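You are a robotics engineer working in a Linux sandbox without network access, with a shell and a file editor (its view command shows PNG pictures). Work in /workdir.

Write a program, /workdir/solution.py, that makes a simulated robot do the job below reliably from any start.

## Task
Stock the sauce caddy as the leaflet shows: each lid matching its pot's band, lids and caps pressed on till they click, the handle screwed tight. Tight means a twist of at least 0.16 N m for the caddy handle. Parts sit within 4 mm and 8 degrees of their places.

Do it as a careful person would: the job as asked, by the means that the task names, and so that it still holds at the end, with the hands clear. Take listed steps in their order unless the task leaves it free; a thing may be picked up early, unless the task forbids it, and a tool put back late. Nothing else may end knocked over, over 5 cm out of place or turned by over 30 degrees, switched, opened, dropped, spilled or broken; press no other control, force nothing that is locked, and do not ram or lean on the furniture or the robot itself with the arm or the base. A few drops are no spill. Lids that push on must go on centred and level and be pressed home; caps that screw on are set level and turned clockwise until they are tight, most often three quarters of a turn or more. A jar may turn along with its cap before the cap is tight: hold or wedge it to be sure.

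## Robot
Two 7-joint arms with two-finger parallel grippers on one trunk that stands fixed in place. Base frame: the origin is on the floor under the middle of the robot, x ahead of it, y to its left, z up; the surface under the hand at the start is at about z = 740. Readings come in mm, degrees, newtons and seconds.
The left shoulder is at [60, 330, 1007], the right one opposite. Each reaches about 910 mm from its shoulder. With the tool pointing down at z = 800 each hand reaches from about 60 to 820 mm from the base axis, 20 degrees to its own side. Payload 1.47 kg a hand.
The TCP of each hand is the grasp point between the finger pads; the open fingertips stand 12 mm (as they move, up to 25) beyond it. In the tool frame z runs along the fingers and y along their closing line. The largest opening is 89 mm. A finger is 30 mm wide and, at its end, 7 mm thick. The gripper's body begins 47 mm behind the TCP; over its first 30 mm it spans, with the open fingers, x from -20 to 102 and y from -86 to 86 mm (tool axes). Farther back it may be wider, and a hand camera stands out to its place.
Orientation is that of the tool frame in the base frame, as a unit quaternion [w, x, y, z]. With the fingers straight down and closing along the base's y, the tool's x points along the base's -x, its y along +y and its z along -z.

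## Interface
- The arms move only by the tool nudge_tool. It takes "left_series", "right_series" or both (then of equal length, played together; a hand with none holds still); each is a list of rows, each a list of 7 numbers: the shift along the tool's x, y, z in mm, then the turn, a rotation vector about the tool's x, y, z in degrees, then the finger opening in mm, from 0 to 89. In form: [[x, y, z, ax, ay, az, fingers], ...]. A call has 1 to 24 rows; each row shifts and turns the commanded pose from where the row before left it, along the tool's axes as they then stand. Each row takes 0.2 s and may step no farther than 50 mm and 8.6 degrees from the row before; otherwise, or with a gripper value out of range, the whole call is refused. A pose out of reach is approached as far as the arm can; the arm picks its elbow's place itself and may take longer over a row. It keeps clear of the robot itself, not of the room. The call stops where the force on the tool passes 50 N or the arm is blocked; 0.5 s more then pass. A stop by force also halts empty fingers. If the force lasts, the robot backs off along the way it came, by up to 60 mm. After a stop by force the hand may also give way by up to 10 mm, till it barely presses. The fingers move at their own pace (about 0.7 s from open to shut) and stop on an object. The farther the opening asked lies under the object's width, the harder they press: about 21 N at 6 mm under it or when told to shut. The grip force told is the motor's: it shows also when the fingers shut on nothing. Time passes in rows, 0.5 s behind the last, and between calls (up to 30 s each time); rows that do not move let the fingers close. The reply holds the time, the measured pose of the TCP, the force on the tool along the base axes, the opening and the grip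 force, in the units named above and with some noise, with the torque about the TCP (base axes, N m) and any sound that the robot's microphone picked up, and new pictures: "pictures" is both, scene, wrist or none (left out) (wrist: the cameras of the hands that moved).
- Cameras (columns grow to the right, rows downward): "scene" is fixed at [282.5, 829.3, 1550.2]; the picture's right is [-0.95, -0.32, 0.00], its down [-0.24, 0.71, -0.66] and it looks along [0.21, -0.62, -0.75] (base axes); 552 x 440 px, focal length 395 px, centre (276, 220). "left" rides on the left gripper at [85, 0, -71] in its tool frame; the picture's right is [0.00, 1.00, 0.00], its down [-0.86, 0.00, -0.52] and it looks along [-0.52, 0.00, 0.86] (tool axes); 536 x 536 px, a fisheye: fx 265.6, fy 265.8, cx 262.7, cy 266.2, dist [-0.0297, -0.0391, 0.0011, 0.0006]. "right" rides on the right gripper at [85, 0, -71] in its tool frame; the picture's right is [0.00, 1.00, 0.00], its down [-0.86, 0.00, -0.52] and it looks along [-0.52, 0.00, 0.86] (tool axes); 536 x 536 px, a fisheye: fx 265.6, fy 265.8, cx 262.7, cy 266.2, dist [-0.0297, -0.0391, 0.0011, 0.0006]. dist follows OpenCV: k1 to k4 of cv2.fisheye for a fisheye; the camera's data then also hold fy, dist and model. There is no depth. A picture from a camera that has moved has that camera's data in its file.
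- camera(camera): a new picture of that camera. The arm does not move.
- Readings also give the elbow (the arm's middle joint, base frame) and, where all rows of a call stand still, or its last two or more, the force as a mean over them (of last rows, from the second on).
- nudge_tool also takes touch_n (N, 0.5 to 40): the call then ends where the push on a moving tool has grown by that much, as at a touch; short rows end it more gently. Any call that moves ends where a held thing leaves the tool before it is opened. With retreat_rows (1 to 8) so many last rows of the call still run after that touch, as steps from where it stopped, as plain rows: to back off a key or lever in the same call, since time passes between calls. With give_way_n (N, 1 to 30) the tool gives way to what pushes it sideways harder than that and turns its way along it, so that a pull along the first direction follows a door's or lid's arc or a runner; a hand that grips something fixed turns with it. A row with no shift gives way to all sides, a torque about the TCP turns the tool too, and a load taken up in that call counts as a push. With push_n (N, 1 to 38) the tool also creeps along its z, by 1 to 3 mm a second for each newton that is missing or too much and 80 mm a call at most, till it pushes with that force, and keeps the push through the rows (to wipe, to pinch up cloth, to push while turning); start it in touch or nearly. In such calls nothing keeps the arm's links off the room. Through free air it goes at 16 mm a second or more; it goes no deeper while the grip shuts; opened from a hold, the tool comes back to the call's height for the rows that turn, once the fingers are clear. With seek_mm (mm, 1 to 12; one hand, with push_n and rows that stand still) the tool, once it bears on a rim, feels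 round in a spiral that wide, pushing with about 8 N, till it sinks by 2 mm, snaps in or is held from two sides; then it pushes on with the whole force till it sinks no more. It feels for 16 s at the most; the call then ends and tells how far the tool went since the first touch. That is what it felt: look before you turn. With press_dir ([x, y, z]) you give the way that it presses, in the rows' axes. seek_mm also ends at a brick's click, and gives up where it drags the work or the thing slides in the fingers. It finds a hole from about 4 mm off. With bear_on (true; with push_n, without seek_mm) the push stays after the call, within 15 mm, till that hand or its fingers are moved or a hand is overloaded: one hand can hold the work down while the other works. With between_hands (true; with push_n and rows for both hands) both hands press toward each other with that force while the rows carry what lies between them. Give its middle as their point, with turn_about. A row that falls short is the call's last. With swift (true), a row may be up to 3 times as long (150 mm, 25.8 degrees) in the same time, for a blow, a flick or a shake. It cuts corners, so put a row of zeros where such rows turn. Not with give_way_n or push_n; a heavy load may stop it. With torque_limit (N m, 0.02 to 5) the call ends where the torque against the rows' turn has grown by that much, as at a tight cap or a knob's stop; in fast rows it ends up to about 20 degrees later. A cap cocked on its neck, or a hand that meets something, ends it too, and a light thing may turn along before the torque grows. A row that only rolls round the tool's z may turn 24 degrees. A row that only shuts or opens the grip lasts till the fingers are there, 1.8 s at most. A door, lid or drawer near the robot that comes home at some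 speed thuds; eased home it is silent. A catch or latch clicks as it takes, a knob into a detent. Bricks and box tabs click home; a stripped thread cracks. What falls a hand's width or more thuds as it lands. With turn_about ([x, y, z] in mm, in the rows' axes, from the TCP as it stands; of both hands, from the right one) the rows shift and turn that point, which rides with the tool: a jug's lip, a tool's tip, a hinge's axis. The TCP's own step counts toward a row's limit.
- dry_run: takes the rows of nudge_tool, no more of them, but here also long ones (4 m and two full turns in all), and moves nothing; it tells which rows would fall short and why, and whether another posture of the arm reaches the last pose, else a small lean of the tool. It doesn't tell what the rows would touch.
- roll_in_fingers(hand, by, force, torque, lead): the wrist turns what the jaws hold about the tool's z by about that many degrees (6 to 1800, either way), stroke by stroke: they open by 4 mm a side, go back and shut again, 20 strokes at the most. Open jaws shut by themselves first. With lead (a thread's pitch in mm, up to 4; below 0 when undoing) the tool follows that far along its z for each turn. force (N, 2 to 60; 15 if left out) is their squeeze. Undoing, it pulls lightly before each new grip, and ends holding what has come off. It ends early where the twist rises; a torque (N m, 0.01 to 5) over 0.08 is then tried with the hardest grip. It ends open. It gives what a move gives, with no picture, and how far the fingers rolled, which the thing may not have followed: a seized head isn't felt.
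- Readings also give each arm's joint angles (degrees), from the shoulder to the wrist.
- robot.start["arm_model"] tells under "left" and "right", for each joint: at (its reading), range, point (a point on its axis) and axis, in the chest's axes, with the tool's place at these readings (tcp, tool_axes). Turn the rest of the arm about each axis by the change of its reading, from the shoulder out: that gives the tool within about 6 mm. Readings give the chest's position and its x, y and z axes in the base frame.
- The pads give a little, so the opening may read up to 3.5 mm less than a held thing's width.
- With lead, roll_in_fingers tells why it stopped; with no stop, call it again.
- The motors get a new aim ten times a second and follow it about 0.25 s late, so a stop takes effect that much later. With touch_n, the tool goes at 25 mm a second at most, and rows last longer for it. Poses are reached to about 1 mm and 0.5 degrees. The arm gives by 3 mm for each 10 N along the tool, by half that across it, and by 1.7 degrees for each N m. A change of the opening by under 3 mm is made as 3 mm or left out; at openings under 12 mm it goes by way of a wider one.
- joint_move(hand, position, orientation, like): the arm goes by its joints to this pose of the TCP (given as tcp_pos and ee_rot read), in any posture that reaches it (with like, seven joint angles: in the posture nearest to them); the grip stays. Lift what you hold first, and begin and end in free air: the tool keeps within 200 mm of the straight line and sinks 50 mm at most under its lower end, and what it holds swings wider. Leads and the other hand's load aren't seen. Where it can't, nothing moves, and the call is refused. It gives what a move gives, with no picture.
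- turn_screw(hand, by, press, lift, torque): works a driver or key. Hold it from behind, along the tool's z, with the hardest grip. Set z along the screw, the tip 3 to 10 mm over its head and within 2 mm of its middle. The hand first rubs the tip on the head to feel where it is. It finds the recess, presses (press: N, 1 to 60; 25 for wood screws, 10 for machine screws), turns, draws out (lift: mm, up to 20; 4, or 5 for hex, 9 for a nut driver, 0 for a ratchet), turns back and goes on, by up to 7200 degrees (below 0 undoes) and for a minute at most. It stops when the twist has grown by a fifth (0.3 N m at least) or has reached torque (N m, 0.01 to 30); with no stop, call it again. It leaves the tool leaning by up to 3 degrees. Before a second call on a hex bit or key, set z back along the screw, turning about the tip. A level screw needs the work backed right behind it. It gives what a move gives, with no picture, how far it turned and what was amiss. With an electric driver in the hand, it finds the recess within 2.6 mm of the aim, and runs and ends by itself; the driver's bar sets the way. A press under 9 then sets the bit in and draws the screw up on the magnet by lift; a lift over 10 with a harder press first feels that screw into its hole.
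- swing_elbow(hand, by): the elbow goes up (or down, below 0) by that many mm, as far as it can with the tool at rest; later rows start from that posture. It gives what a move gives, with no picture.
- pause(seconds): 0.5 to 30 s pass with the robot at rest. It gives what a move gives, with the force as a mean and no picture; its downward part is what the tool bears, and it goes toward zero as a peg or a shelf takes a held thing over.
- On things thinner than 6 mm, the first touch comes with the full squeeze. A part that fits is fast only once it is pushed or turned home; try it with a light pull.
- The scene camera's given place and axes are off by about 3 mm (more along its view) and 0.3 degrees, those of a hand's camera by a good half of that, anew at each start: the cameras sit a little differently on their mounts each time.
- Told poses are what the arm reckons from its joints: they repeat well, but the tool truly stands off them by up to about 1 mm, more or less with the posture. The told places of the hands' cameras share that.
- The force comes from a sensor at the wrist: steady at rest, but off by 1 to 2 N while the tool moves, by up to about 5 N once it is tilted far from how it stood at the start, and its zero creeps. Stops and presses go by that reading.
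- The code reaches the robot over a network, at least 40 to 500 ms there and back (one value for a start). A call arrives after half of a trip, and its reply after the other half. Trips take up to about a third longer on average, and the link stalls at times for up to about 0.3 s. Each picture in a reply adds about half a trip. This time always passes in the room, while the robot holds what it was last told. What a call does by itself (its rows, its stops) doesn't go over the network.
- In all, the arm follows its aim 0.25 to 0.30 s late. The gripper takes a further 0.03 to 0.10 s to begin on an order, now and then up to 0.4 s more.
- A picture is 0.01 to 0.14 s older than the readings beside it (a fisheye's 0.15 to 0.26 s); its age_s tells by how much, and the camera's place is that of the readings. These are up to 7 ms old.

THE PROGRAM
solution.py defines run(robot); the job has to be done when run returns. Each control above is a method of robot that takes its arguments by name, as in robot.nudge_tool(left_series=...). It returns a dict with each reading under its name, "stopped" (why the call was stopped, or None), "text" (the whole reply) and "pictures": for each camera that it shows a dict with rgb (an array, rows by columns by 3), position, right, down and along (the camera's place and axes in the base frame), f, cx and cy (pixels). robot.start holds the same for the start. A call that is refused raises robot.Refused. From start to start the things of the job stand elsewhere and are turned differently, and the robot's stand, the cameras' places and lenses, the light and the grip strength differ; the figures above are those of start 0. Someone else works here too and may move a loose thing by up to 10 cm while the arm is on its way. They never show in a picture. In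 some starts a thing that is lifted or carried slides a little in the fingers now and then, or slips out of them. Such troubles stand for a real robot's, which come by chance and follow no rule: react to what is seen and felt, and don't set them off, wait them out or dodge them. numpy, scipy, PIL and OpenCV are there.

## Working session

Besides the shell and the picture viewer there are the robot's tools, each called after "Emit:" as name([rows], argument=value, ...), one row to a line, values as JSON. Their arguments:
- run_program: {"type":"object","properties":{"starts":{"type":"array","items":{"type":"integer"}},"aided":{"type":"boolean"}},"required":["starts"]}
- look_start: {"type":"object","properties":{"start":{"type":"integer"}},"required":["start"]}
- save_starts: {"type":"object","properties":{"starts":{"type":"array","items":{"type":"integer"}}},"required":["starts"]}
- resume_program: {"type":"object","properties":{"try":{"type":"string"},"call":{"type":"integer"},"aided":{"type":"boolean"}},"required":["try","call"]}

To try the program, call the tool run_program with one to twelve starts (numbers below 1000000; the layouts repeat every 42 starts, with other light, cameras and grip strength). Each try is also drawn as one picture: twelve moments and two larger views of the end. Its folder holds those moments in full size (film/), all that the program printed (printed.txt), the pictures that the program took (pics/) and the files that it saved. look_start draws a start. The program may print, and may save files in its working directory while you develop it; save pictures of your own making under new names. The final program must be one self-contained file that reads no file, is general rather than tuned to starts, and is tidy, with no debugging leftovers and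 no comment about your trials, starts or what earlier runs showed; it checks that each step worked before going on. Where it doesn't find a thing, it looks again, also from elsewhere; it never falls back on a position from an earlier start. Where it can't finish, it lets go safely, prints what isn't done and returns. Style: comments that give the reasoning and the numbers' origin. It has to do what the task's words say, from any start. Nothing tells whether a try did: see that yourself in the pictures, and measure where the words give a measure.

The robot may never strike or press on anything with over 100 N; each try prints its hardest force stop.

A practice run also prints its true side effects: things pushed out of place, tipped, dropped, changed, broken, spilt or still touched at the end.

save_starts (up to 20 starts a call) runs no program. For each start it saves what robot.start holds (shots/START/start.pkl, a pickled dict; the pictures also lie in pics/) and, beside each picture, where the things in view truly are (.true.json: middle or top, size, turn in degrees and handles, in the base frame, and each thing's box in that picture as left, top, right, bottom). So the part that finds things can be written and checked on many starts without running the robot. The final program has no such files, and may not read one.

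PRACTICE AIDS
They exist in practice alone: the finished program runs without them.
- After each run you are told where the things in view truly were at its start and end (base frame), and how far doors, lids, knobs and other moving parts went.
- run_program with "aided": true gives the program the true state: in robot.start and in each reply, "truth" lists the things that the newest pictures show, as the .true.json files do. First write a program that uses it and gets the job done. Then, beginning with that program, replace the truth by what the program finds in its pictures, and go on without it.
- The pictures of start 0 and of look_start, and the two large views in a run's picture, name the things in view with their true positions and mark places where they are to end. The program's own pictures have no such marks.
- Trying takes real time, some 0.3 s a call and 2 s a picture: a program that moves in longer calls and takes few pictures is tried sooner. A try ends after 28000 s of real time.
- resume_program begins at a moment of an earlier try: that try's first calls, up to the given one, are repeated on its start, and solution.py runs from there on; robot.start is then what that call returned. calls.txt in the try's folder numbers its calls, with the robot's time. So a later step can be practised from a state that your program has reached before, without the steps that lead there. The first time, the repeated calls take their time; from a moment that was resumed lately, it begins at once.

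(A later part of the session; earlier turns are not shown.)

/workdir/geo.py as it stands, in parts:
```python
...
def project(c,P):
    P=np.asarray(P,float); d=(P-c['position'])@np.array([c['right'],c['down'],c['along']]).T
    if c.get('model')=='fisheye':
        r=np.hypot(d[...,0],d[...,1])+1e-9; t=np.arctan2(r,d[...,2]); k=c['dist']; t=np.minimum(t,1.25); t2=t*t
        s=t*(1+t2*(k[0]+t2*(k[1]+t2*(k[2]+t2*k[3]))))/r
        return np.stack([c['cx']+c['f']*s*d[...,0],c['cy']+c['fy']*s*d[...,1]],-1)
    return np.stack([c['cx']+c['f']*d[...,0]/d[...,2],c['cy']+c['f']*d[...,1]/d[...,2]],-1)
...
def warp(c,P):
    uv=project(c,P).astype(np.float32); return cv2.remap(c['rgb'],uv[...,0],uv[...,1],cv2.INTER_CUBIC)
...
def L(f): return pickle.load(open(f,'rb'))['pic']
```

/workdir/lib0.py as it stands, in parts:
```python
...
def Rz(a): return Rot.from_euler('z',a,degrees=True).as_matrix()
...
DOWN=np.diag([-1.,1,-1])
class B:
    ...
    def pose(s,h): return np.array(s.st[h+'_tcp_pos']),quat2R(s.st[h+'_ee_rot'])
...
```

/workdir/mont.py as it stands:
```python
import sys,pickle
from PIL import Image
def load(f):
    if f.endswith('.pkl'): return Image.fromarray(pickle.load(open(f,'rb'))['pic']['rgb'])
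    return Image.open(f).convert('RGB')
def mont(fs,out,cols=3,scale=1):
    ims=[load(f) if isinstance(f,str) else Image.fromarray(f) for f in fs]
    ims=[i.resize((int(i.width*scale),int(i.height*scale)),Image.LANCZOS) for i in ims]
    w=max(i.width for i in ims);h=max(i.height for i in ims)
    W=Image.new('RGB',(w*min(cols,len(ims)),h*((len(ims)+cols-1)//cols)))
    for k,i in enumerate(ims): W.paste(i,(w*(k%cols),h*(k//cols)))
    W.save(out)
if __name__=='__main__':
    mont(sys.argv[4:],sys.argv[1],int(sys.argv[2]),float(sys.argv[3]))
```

Emit:
run_program(starts=[0])

```text
start 0: the program ran to its end; ended at 26 s after 19 calls; force stops 0; side effects: none; picture: runs/006_start0/film.png
truly, at the start (base frame, mm): sauce caddy middle [578.0, 130.0, 760.0], turned -90.0 degrees; carrot pot middle [398.0, 483.0, 773.0], turned -90.0 degrees; celery pot middle [528.0, 515.0, 773.0], turned 147.0 degrees; onion pot middle [396.0, -287.0, 773.0], turned -140.0 degrees; garlic pot middle [513.0, -100.0, 773.0], turned -90.0 degrees; tomato pot middle [597.0, 371.0, 773.0], turned -110.0 degrees; walnut pot middle [435.0, -180.0, 773.0], turned -90.0 degrees; oil cruet middle [741.0, 317.0, 787.0], turned -90.0 degrees; vinegar cruet middle [782.0, -126.0, 760.0], turned 87.0 degrees; small salt shaker middle [593.0, 480.0, 783.0], turned -90.0 degrees; small pepper shaker middle [587.0, -190.0, 783.0], turned 134.0 degrees; orange pot lid middle [513.0, 440.0, 756.0], turned -90.0 degrees; green pot lid middle [435.0, 360.0, 756.0], turned -90.0 degrees; white pot lid middle [513.0, -180.0, 756.0], turned -90.0 degrees; yellow pot lid middle [401.0, -47.0, 752.0], turned 158.0 degrees; red pot lid middle [416.0, 564.0, 754.0], turned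 -43.0 degrees
truly, at the end (base frame, mm): sauce caddy middle [578.0, 130.0, 760.0], turned -90.0 degrees; carrot pot middle [398.0, 483.0, 773.0], turned -90.0 degrees; celery pot middle [528.0, 515.0, 773.0], turned 147.0 degrees; onion pot middle [396.0, -287.0, 773.0], turned -140.0 degrees; garlic pot middle [513.0, -100.0, 773.0], turned -90.0 degrees; tomato pot middle [597.0, 371.0, 773.0], turned -110.0 degrees; walnut pot middle [435.0, -180.0, 773.0], turned -90.0 degrees; oil cruet middle [741.0, 317.0, 787.0], turned -90.0 degrees; vinegar cruet middle [782.0, -126.0, 760.0], turned 87.0 degrees; small salt shaker middle [593.0, 480.0, 783.0], turned -90.0 degrees; small pepper shaker middle [587.0, -190.0, 783.0], turned 134.0 degrees; orange pot lid middle [513.0, 440.0, 756.0], turned -90.0 degrees; green pot lid middle [435.0, 360.0, 756.0], turned -90.0 degrees; white pot lid middle [513.0, -180.0, 756.0], turned -90.0 degrees; yellow pot lid middle [401.0, -47.0, 752.0], turned 158.0 degrees; red pot lid middle [416.0, 564.0, 754.0], turned -43.0 degrees
```

```bash
cd /workdir; python3 -c "
from geo import *
from PIL import Image
R='runs/006_start0/'
up=np.array([np.sin(np.radians(31)),0,np.cos(np.radians(31))])
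V,Y=np.meshgrid(np.arange(320,-5,-.25),np.arange(345,-75,-.25),indexing='ij')
P=np.array([797,0,745])+V[...,None]*up+Y[...,None]*np.array([0,1,0])
best=np.full(V.shape,1e9);out=np.zeros(V.shape+(3,),np.uint8)
for k in range(9):
    c=L(R+f'l{k}.pkl'); uv=project(c,P); d=np.hypot(uv[...,0]-263,uv[...,1]-250)
    d[(uv[...,1]>300)&(abs(uv[...,0]-263)>85)|(uv[...,1]>405)]+=500
    m=d<best; out[m]=warp(c,P)[m]; best[m]=d[m]
Image.fromarray(out).save('v/a.png')
"

```

```text
(no output)
```

View /workdir/v/a.png

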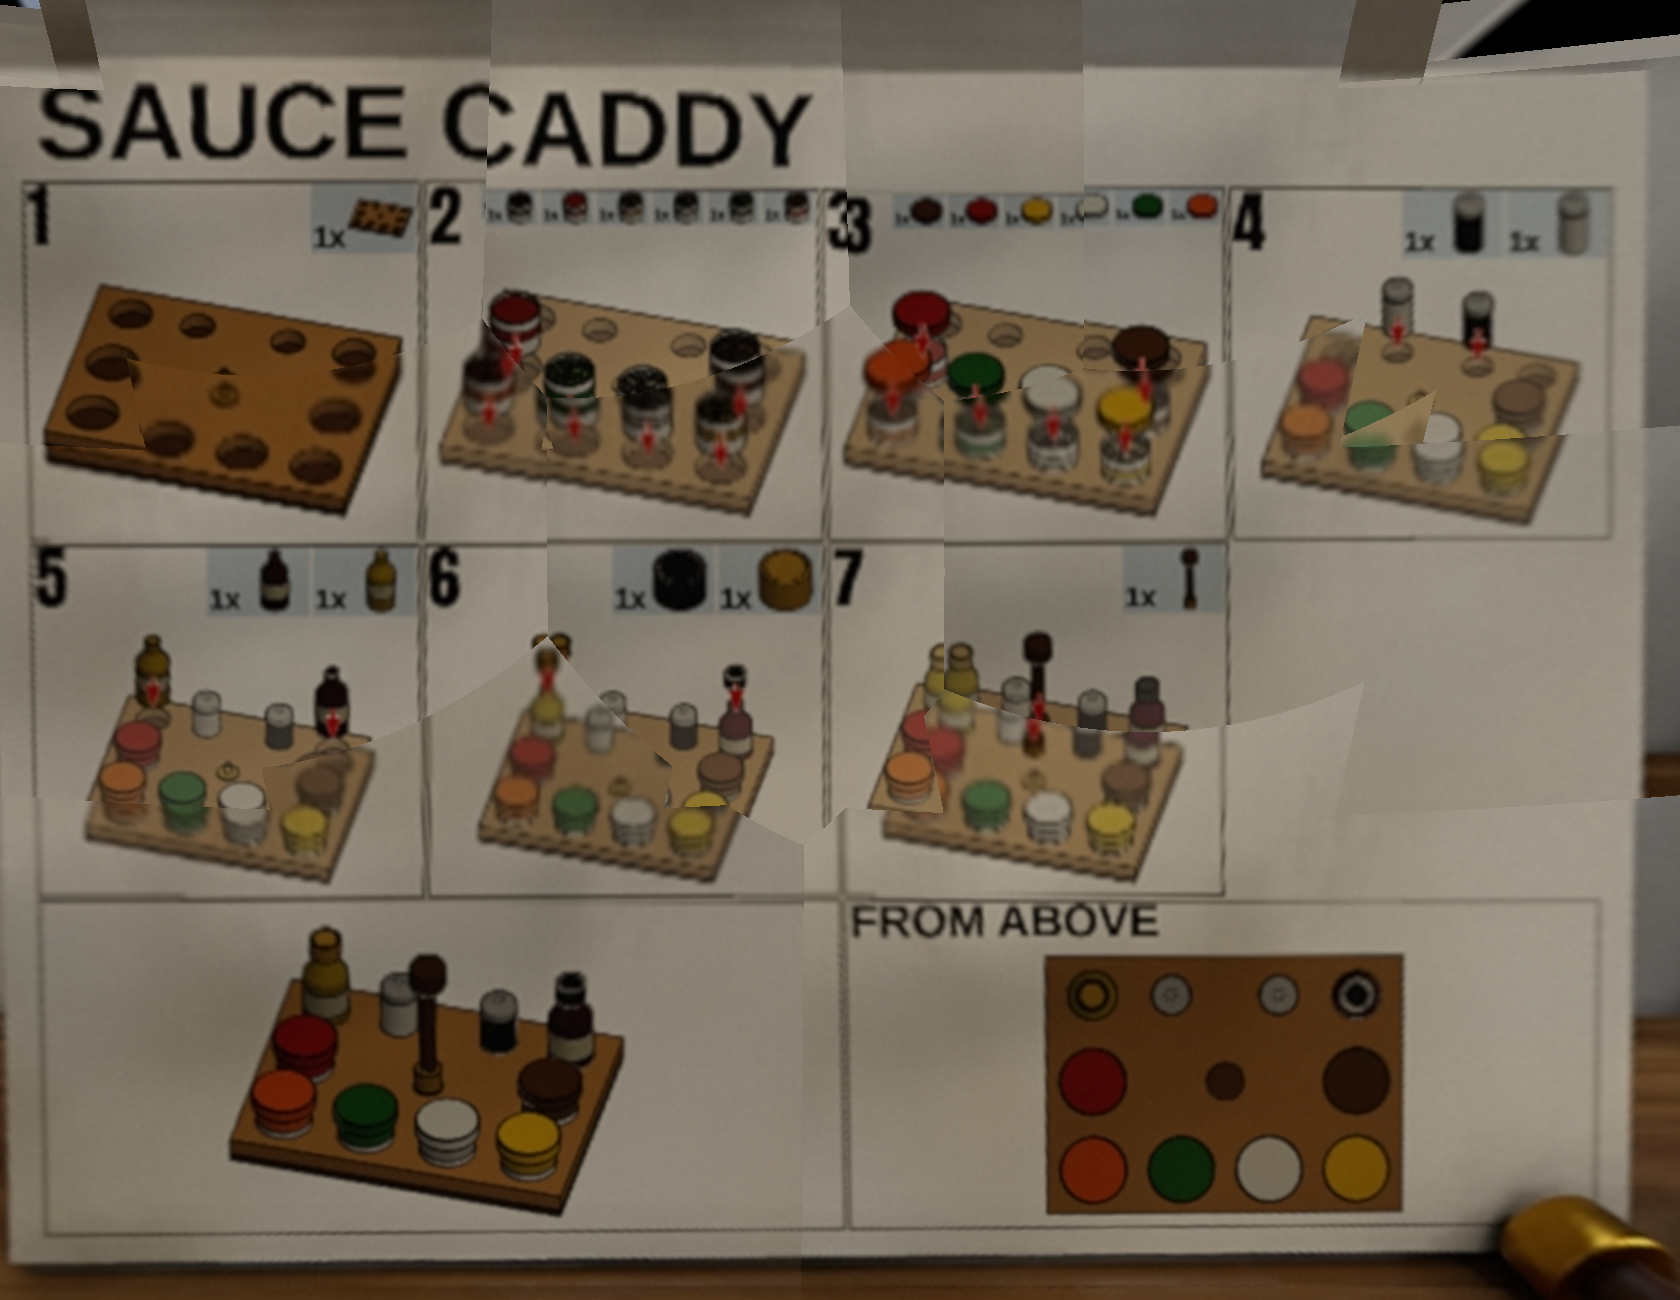

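```bash
cd /workdir
cat lib0.py > solution.py; cat >> solution.py <<'E'
def run(robot):
    b=B(robot)
    T={t['name']:t for t in robot.start['truth']}
    cx,cy,_=T['sauce caddy']['centre']
    pics=[robot.start['pictures'][k] for k in ('left','right')]
    def tgt(h,dx,dy,z):
        s=1 if h=='left' else -1
        p=np.array([cx+dx,cy+s*(dy+85)]); sh=np.array([60,330*s]); d=p-sh; n=np.linalg.norm(d)
        p=sh+d*np.clip(n,250,660)/n
        return np.array([*p,z]),Rz(90*s)@DOWN
    for dx,dy,z in ((-90,130,1000),(-90,300,980),(-80,460,980),(130,460,1000),(130,300,1010),(110,130,1030)):
        rows={}
        g={h:tgt(h,dx,dy,z) for h in ('left','right')}
        n=12 if len(pics)==2 else 6
        for h in g:
            p0,R0=b.pose(h); p,R=g[h]
            rv=Rot.from_matrix(R0.T@R).as_rotvec()
            rows[h+'_series']=[[*map(float,(R0@Rot.from_rotvec(rv*i/n).as_matrix()).T@(p-p0)/n),*map(float,np.degrees(rv)/n),89] for i in range(n)]+[[0,0,0,0,0,0,89]]*2
        b.st=robot.nudge_tool(**rows,pictures='wrist')
        print(b.st['time_s'],b.st['stopped'],[(np.round(b.pose(h)[0]-g[h][0],1).tolist(),b.st[h+'_joint angles']) for h in g])
        pics+=[b.st['pictures'][k] for k in ('left','right')]
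    pickle.dump({'pics':pics,'truth':robot.start['truth'],'scene':robot.start['pictures']['scene']},open('survey.pkl','wb'))
E
```

```text
(no output)
```

Emit:
run_program(starts=[0,1], aided=true)

```text
start 0: the program ran to its end; ended at 19 s after 6 calls; force stops 0; side effects: none; picture: runs/007_start0/film.png
truly, at the start (base frame, mm): sauce caddy middle [578.0, 130.0, 760.0], turned -90.0 degrees; carrot pot middle [398.0, 483.0, 773.0], turned -90.0 degrees; celery pot middle [528.0, 515.0, 773.0], turned 147.0 degrees; onion pot middle [396.0, -287.0, 773.0], turned -140.0 degrees; garlic pot middle [513.0, -100.0, 773.0], turned -90.0 degrees; tomato pot middle [597.0, 371.0, 773.0], turned -110.0 degrees; walnut pot middle [435.0, -180.0, 773.0], turned -90.0 degrees; oil cruet middle [741.0, 317.0, 787.0], turned -90.0 degrees; vinegar cruet middle [782.0, -126.0, 760.0], turned 87.0 degrees; small salt shaker middle [593.0, 480.0, 783.0], turned -90.0 degrees; small pepper shaker middle [587.0, -190.0, 783.0], turned 134.0 degrees; orange pot lid middle [513.0, 440.0, 756.0], turned -90.0 degrees; green pot lid middle [435.0, 360.0, 756.0], turned -90.0 degrees; white pot lid middle [513.0, -180.0, 756.0], turned -90.0 degrees; yellow pot lid middle [401.0, -47.0, 752.0], turned 158.0 degrees; red pot lid middle [416.0, 564.0, 754.0], turned -43.0 degrees
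truly, at the end (base frame, mm): sauce caddy middle [578.0, 130.0, 760.0], turned -90.0 degrees; carrot pot middle [398.0, 483.0, 773.0], turned -90.0 degrees; celery pot middle [528.0, 515.0, 773.0], turned 147.0 degrees; onion pot middle [396.0, -287.0, 773.0], turned -140.0 degrees; garlic pot middle [513.0, -100.0, 773.0], turned -90.0 degrees; tomato pot middle [597.0, 371.0, 773.0], turned -110.0 degrees; walnut pot middle [435.0, -180.0, 773.0], turned -90.0 degrees; oil cruet middle [741.0, 317.0, 787.0], turned -90.0 degrees; vinegar cruet middle [782.0, -126.0, 760.0], turned 87.0 degrees; small salt shaker middle [593.0, 480.0, 783.0], turned -90.0 degrees; small pepper shaker middle [587.0, -190.0, 783.0], turned 134.0 degrees; orange pot lid middle [513.0, 440.0, 756.0], turned -90.0 degrees; green pot lid middle [435.0, 360.0, 756.0], turned -90.0 degrees; white pot lid middle [513.0, -180.0, 756.0], turned -90.0 degrees; yellow pot lid middle [401.0, -47.0, 752.0], turned 158.0 degrees; red pot lid middle [416.0, 564.0, 754.0], turned -43.0 degrees
3.6 None [([-0.3, 0.7, -0.7], [56.6, -16.0, -53.4, 121.0, -13.7, 69.2, -80.7]), ([0.2, -0.4, 0.0], [41.1, 3.3, -11.5, 107.7, 0.3, 69.0, -60.3])]
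6.6 None [([0.2, -0.7, 0.5], [60.0, -7.9, -80.2, 115.9, -8.6, 65.6, -106.6]), ([-0.2, -0.6, -0.7], [30.9, -7.3, -20.2, 122.4, -2.5, 64.8, -78.2])]
9.6 None [([-0.5, 0.3, -0.3], [91.6, -29.7, -116.3, 92.8, -27.4, 74.8, -110.3]), ([0.4, 0.3, 0.2], [21.5, -5.8, -31.4, 120.2, -3.4, 64.6, -98.4])]
12.7 None [([-0.1, -0.7, 0.2], [129.5, -51.8, -126.0, 48.1, -39.6, 93.9, -103.4]), ([-0.1, 0.0, -1.2], [7.2, 43.2, -28.9, 53.5, 19.3, 87.3, -105.6])]
15.7 None [([0.1, 0.1, -1.0], [144.3, -52.6, -127.8, 43.3, -39.1, 96.6, -92.6]), ([0.5, -0.3, 0.9], [20.5, 43.4, -28.5, 51.0, 19.0, 89.3, -91.1])]
18.7 None [([-0.3, -0.3, 0.4], [149.1, -44.2, -122.9, 58.6, -36.0, 92.9, -74.9]), ([-0.5, -0.2, 0.6], [30.0, 48.0, -23.8, 38.1, 17.9, 96.1, -74.5])]

start 1: the program ran to its end; ended at 19 s after 6 calls; force stops 0; side effects: none; picture: runs/007_start1/film.png
truly, at the start (base frame, mm): sauce caddy middle [564.0, 58.0, 760.0], turned -177.0 degrees; carrot pot middle [389.0, 384.0, 773.0], turned -117.0 degrees; celery pot middle [513.0, 521.0, 773.0], turned 144.0 degrees; onion pot middle [399.0, -300.0, 773.0], turned -125.0 degrees; garlic pot middle [465.0, -148.0, 773.0], turned -95.0 degrees; tomato pot middle [441.0, 231.0, 764.0], turned -179.0 degrees; walnut pot middle [381.0, -221.0, 773.0], turned -95.0 degrees; oil cruet middle [665.0, 442.0, 797.0], turned 22.0 degrees; vinegar cruet middle [744.0, -207.0, 760.0], turned 87.0 degrees; small salt shaker middle [552.0, 437.0, 783.0], turned -93.0 degrees; small pepper shaker middle [540.0, -243.0, 783.0], turned 161.0 degrees; orange pot lid middle [470.0, 401.0, 756.0], turned -93.0 degrees; green pot lid middle [346.0, 299.0, 753.0], turned -114.0 degrees; white pot lid middle [458.0, -228.0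, 756.0], turned -95.0 degrees; yellow pot lid middle [386.0, -116.0, 756.0], turned -146.0 degrees; red pot lid middle [377.0, 491.0, 756.0], turned -140.0 degrees
truly, at the end (base frame, mm): sauce caddy middle [564.0, 58.0, 760.0], turned -177.0 degrees; carrot pot middle [389.0, 384.0, 773.0], turned -117.0 degrees; celery pot middle [513.0, 521.0, 773.0], turned 144.0 degrees; onion pot middle [399.0, -300.0, 773.0], turned -125.0 degrees; garlic pot middle [465.0, -148.0, 773.0], turned -95.0 degrees; tomato pot middle [441.0, 231.0, 764.0], turned -179.0 degrees; walnut pot middle [381.0, -221.0, 773.0], turned -95.0 degrees; oil cruet middle [665.0, 442.0, 797.0], turned 22.0 degrees; vinegar cruet middle [744.0, -207.0, 760.0], turned 87.0 degrees; small salt shaker middle [552.0, 437.0, 783.0], turned -93.0 degrees; small pepper shaker middle [540.0, -243.0, 783.0], turned 161.0 degrees; orange pot lid middle [470.0, 401.0, 756.0], turned -93.0 degrees; green pot lid middle [346.0, 299.0, 753.0], turned -114.0 degrees; white pot lid middle [458.0, -228.0, 756.0], turned -95.0 degrees; yellow pot lid middle [386.0, -116.0, 756.0], turned -146.0 degrees; red pot lid middle [377.0, 491.0, 756.0], turned -140.0 degrees
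3.6 None [([0.2, -0.4, 0.2], [37.9, -12.5, -27.5, 123.2, -6.5, 68.1, -76.7]), ([0.1, -0.2, 0.4], [68.2, -7.3, -43.4, 117.1, -5.4, 68.2, -63.1])]
6.7 None [([0.0, 0.2, -1.1], [28.5, -10.8, -41.2, 123.6, -7.8, 64.8, -98.9]), ([-0.9, -0.4, -0.1], [60.7, -20.6, -54.5, 126.3, -18.0, 67.0, -74.5])]
9.6 None [([-0.4, -0.9, -0.6], [20.7, 10.6, -57.2, 107.5, 9.7, 67.1, -130.0]), ([-0.3, 0.0, 0.1], [60.9, -17.7, -74.7, 118.5, -18.4, 67.3, -95.5])]
12.7 None [([0.0, 1.0, -0.2], [-5.6, 48.5, -40.6, 47.8, 29.2, 91.4, -124.3]), ([1.0, 1.2, -0.7], [141.4, -50.7, -124.3, 51.7, -39.9, 92.9, -88.3])]
15.7 None [([0.8, 0.2, 0.7], [11.2, 43.7, -41.9, 55.1, 27.5, 89.6, -111.9]), ([0.1, 0.2, 0.3], [150.0, -46.3, -121.5, 59.9, -38.1, 91.2, -72.6])]
18.6 None [([-0.7, 0.1, 0.0], [31.3, 35.8, -42.6, 65.0, 23.4, 87.4, -96.5]), ([0.1, 0.2, 0.2], [168.7, -47.6, -121.6, 53.0, -39.1, 95.6, -57.8])]
```

```bash
cd /workdir; mkdir -p sv; cp runs/007_start0/survey.pkl sv/0.pkl; cp runs/007_start1/survey.pkl sv/1.pkl; cat >> geo.py <<'E'
def mosaic(pics,z,x0,x1,y0,y1,s):
    X,Y=np.meshgrid(np.arange(x1,x0,-s),np.arange(y1,y0,-s),indexing='ij')
    P=np.stack([X,Y,np.full(X.shape,z)],-1)
    best=np.full(X.shape,1e9);out=np.zeros(X.shape+(3,),np.uint8)
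    for c in pics:
        uv=project(c,P); d=np.hypot(X-c['position'][0],Y-c['position'][1])
        d[(uv[...,1]>300)&(abs(uv[...,0]-263)>85)|(uv[...,1]>405)|(np.hypot(uv[...,0]-263,uv[...,1]-266)>258)]+=1500
        m=d<best; out[m]=warp(c,P)[m]; best[m]=d[m]
    return out
E
python3 -c "
from geo import *
from mont import mont
o=[]
for s in (0,1):
    D=pickle.load(open(f'sv/{s}.pkl','rb')); cx,cy,_=D['truth'][0]['centre']
    o.append(mosaic(D['pics'][2:],750,cx-300,cx+400,cy-750,cy+750,1))
mont(o,'v/a.png',1)
"; sed -i '/print(b.st/d' solution.py
```

```text
(no output)
```

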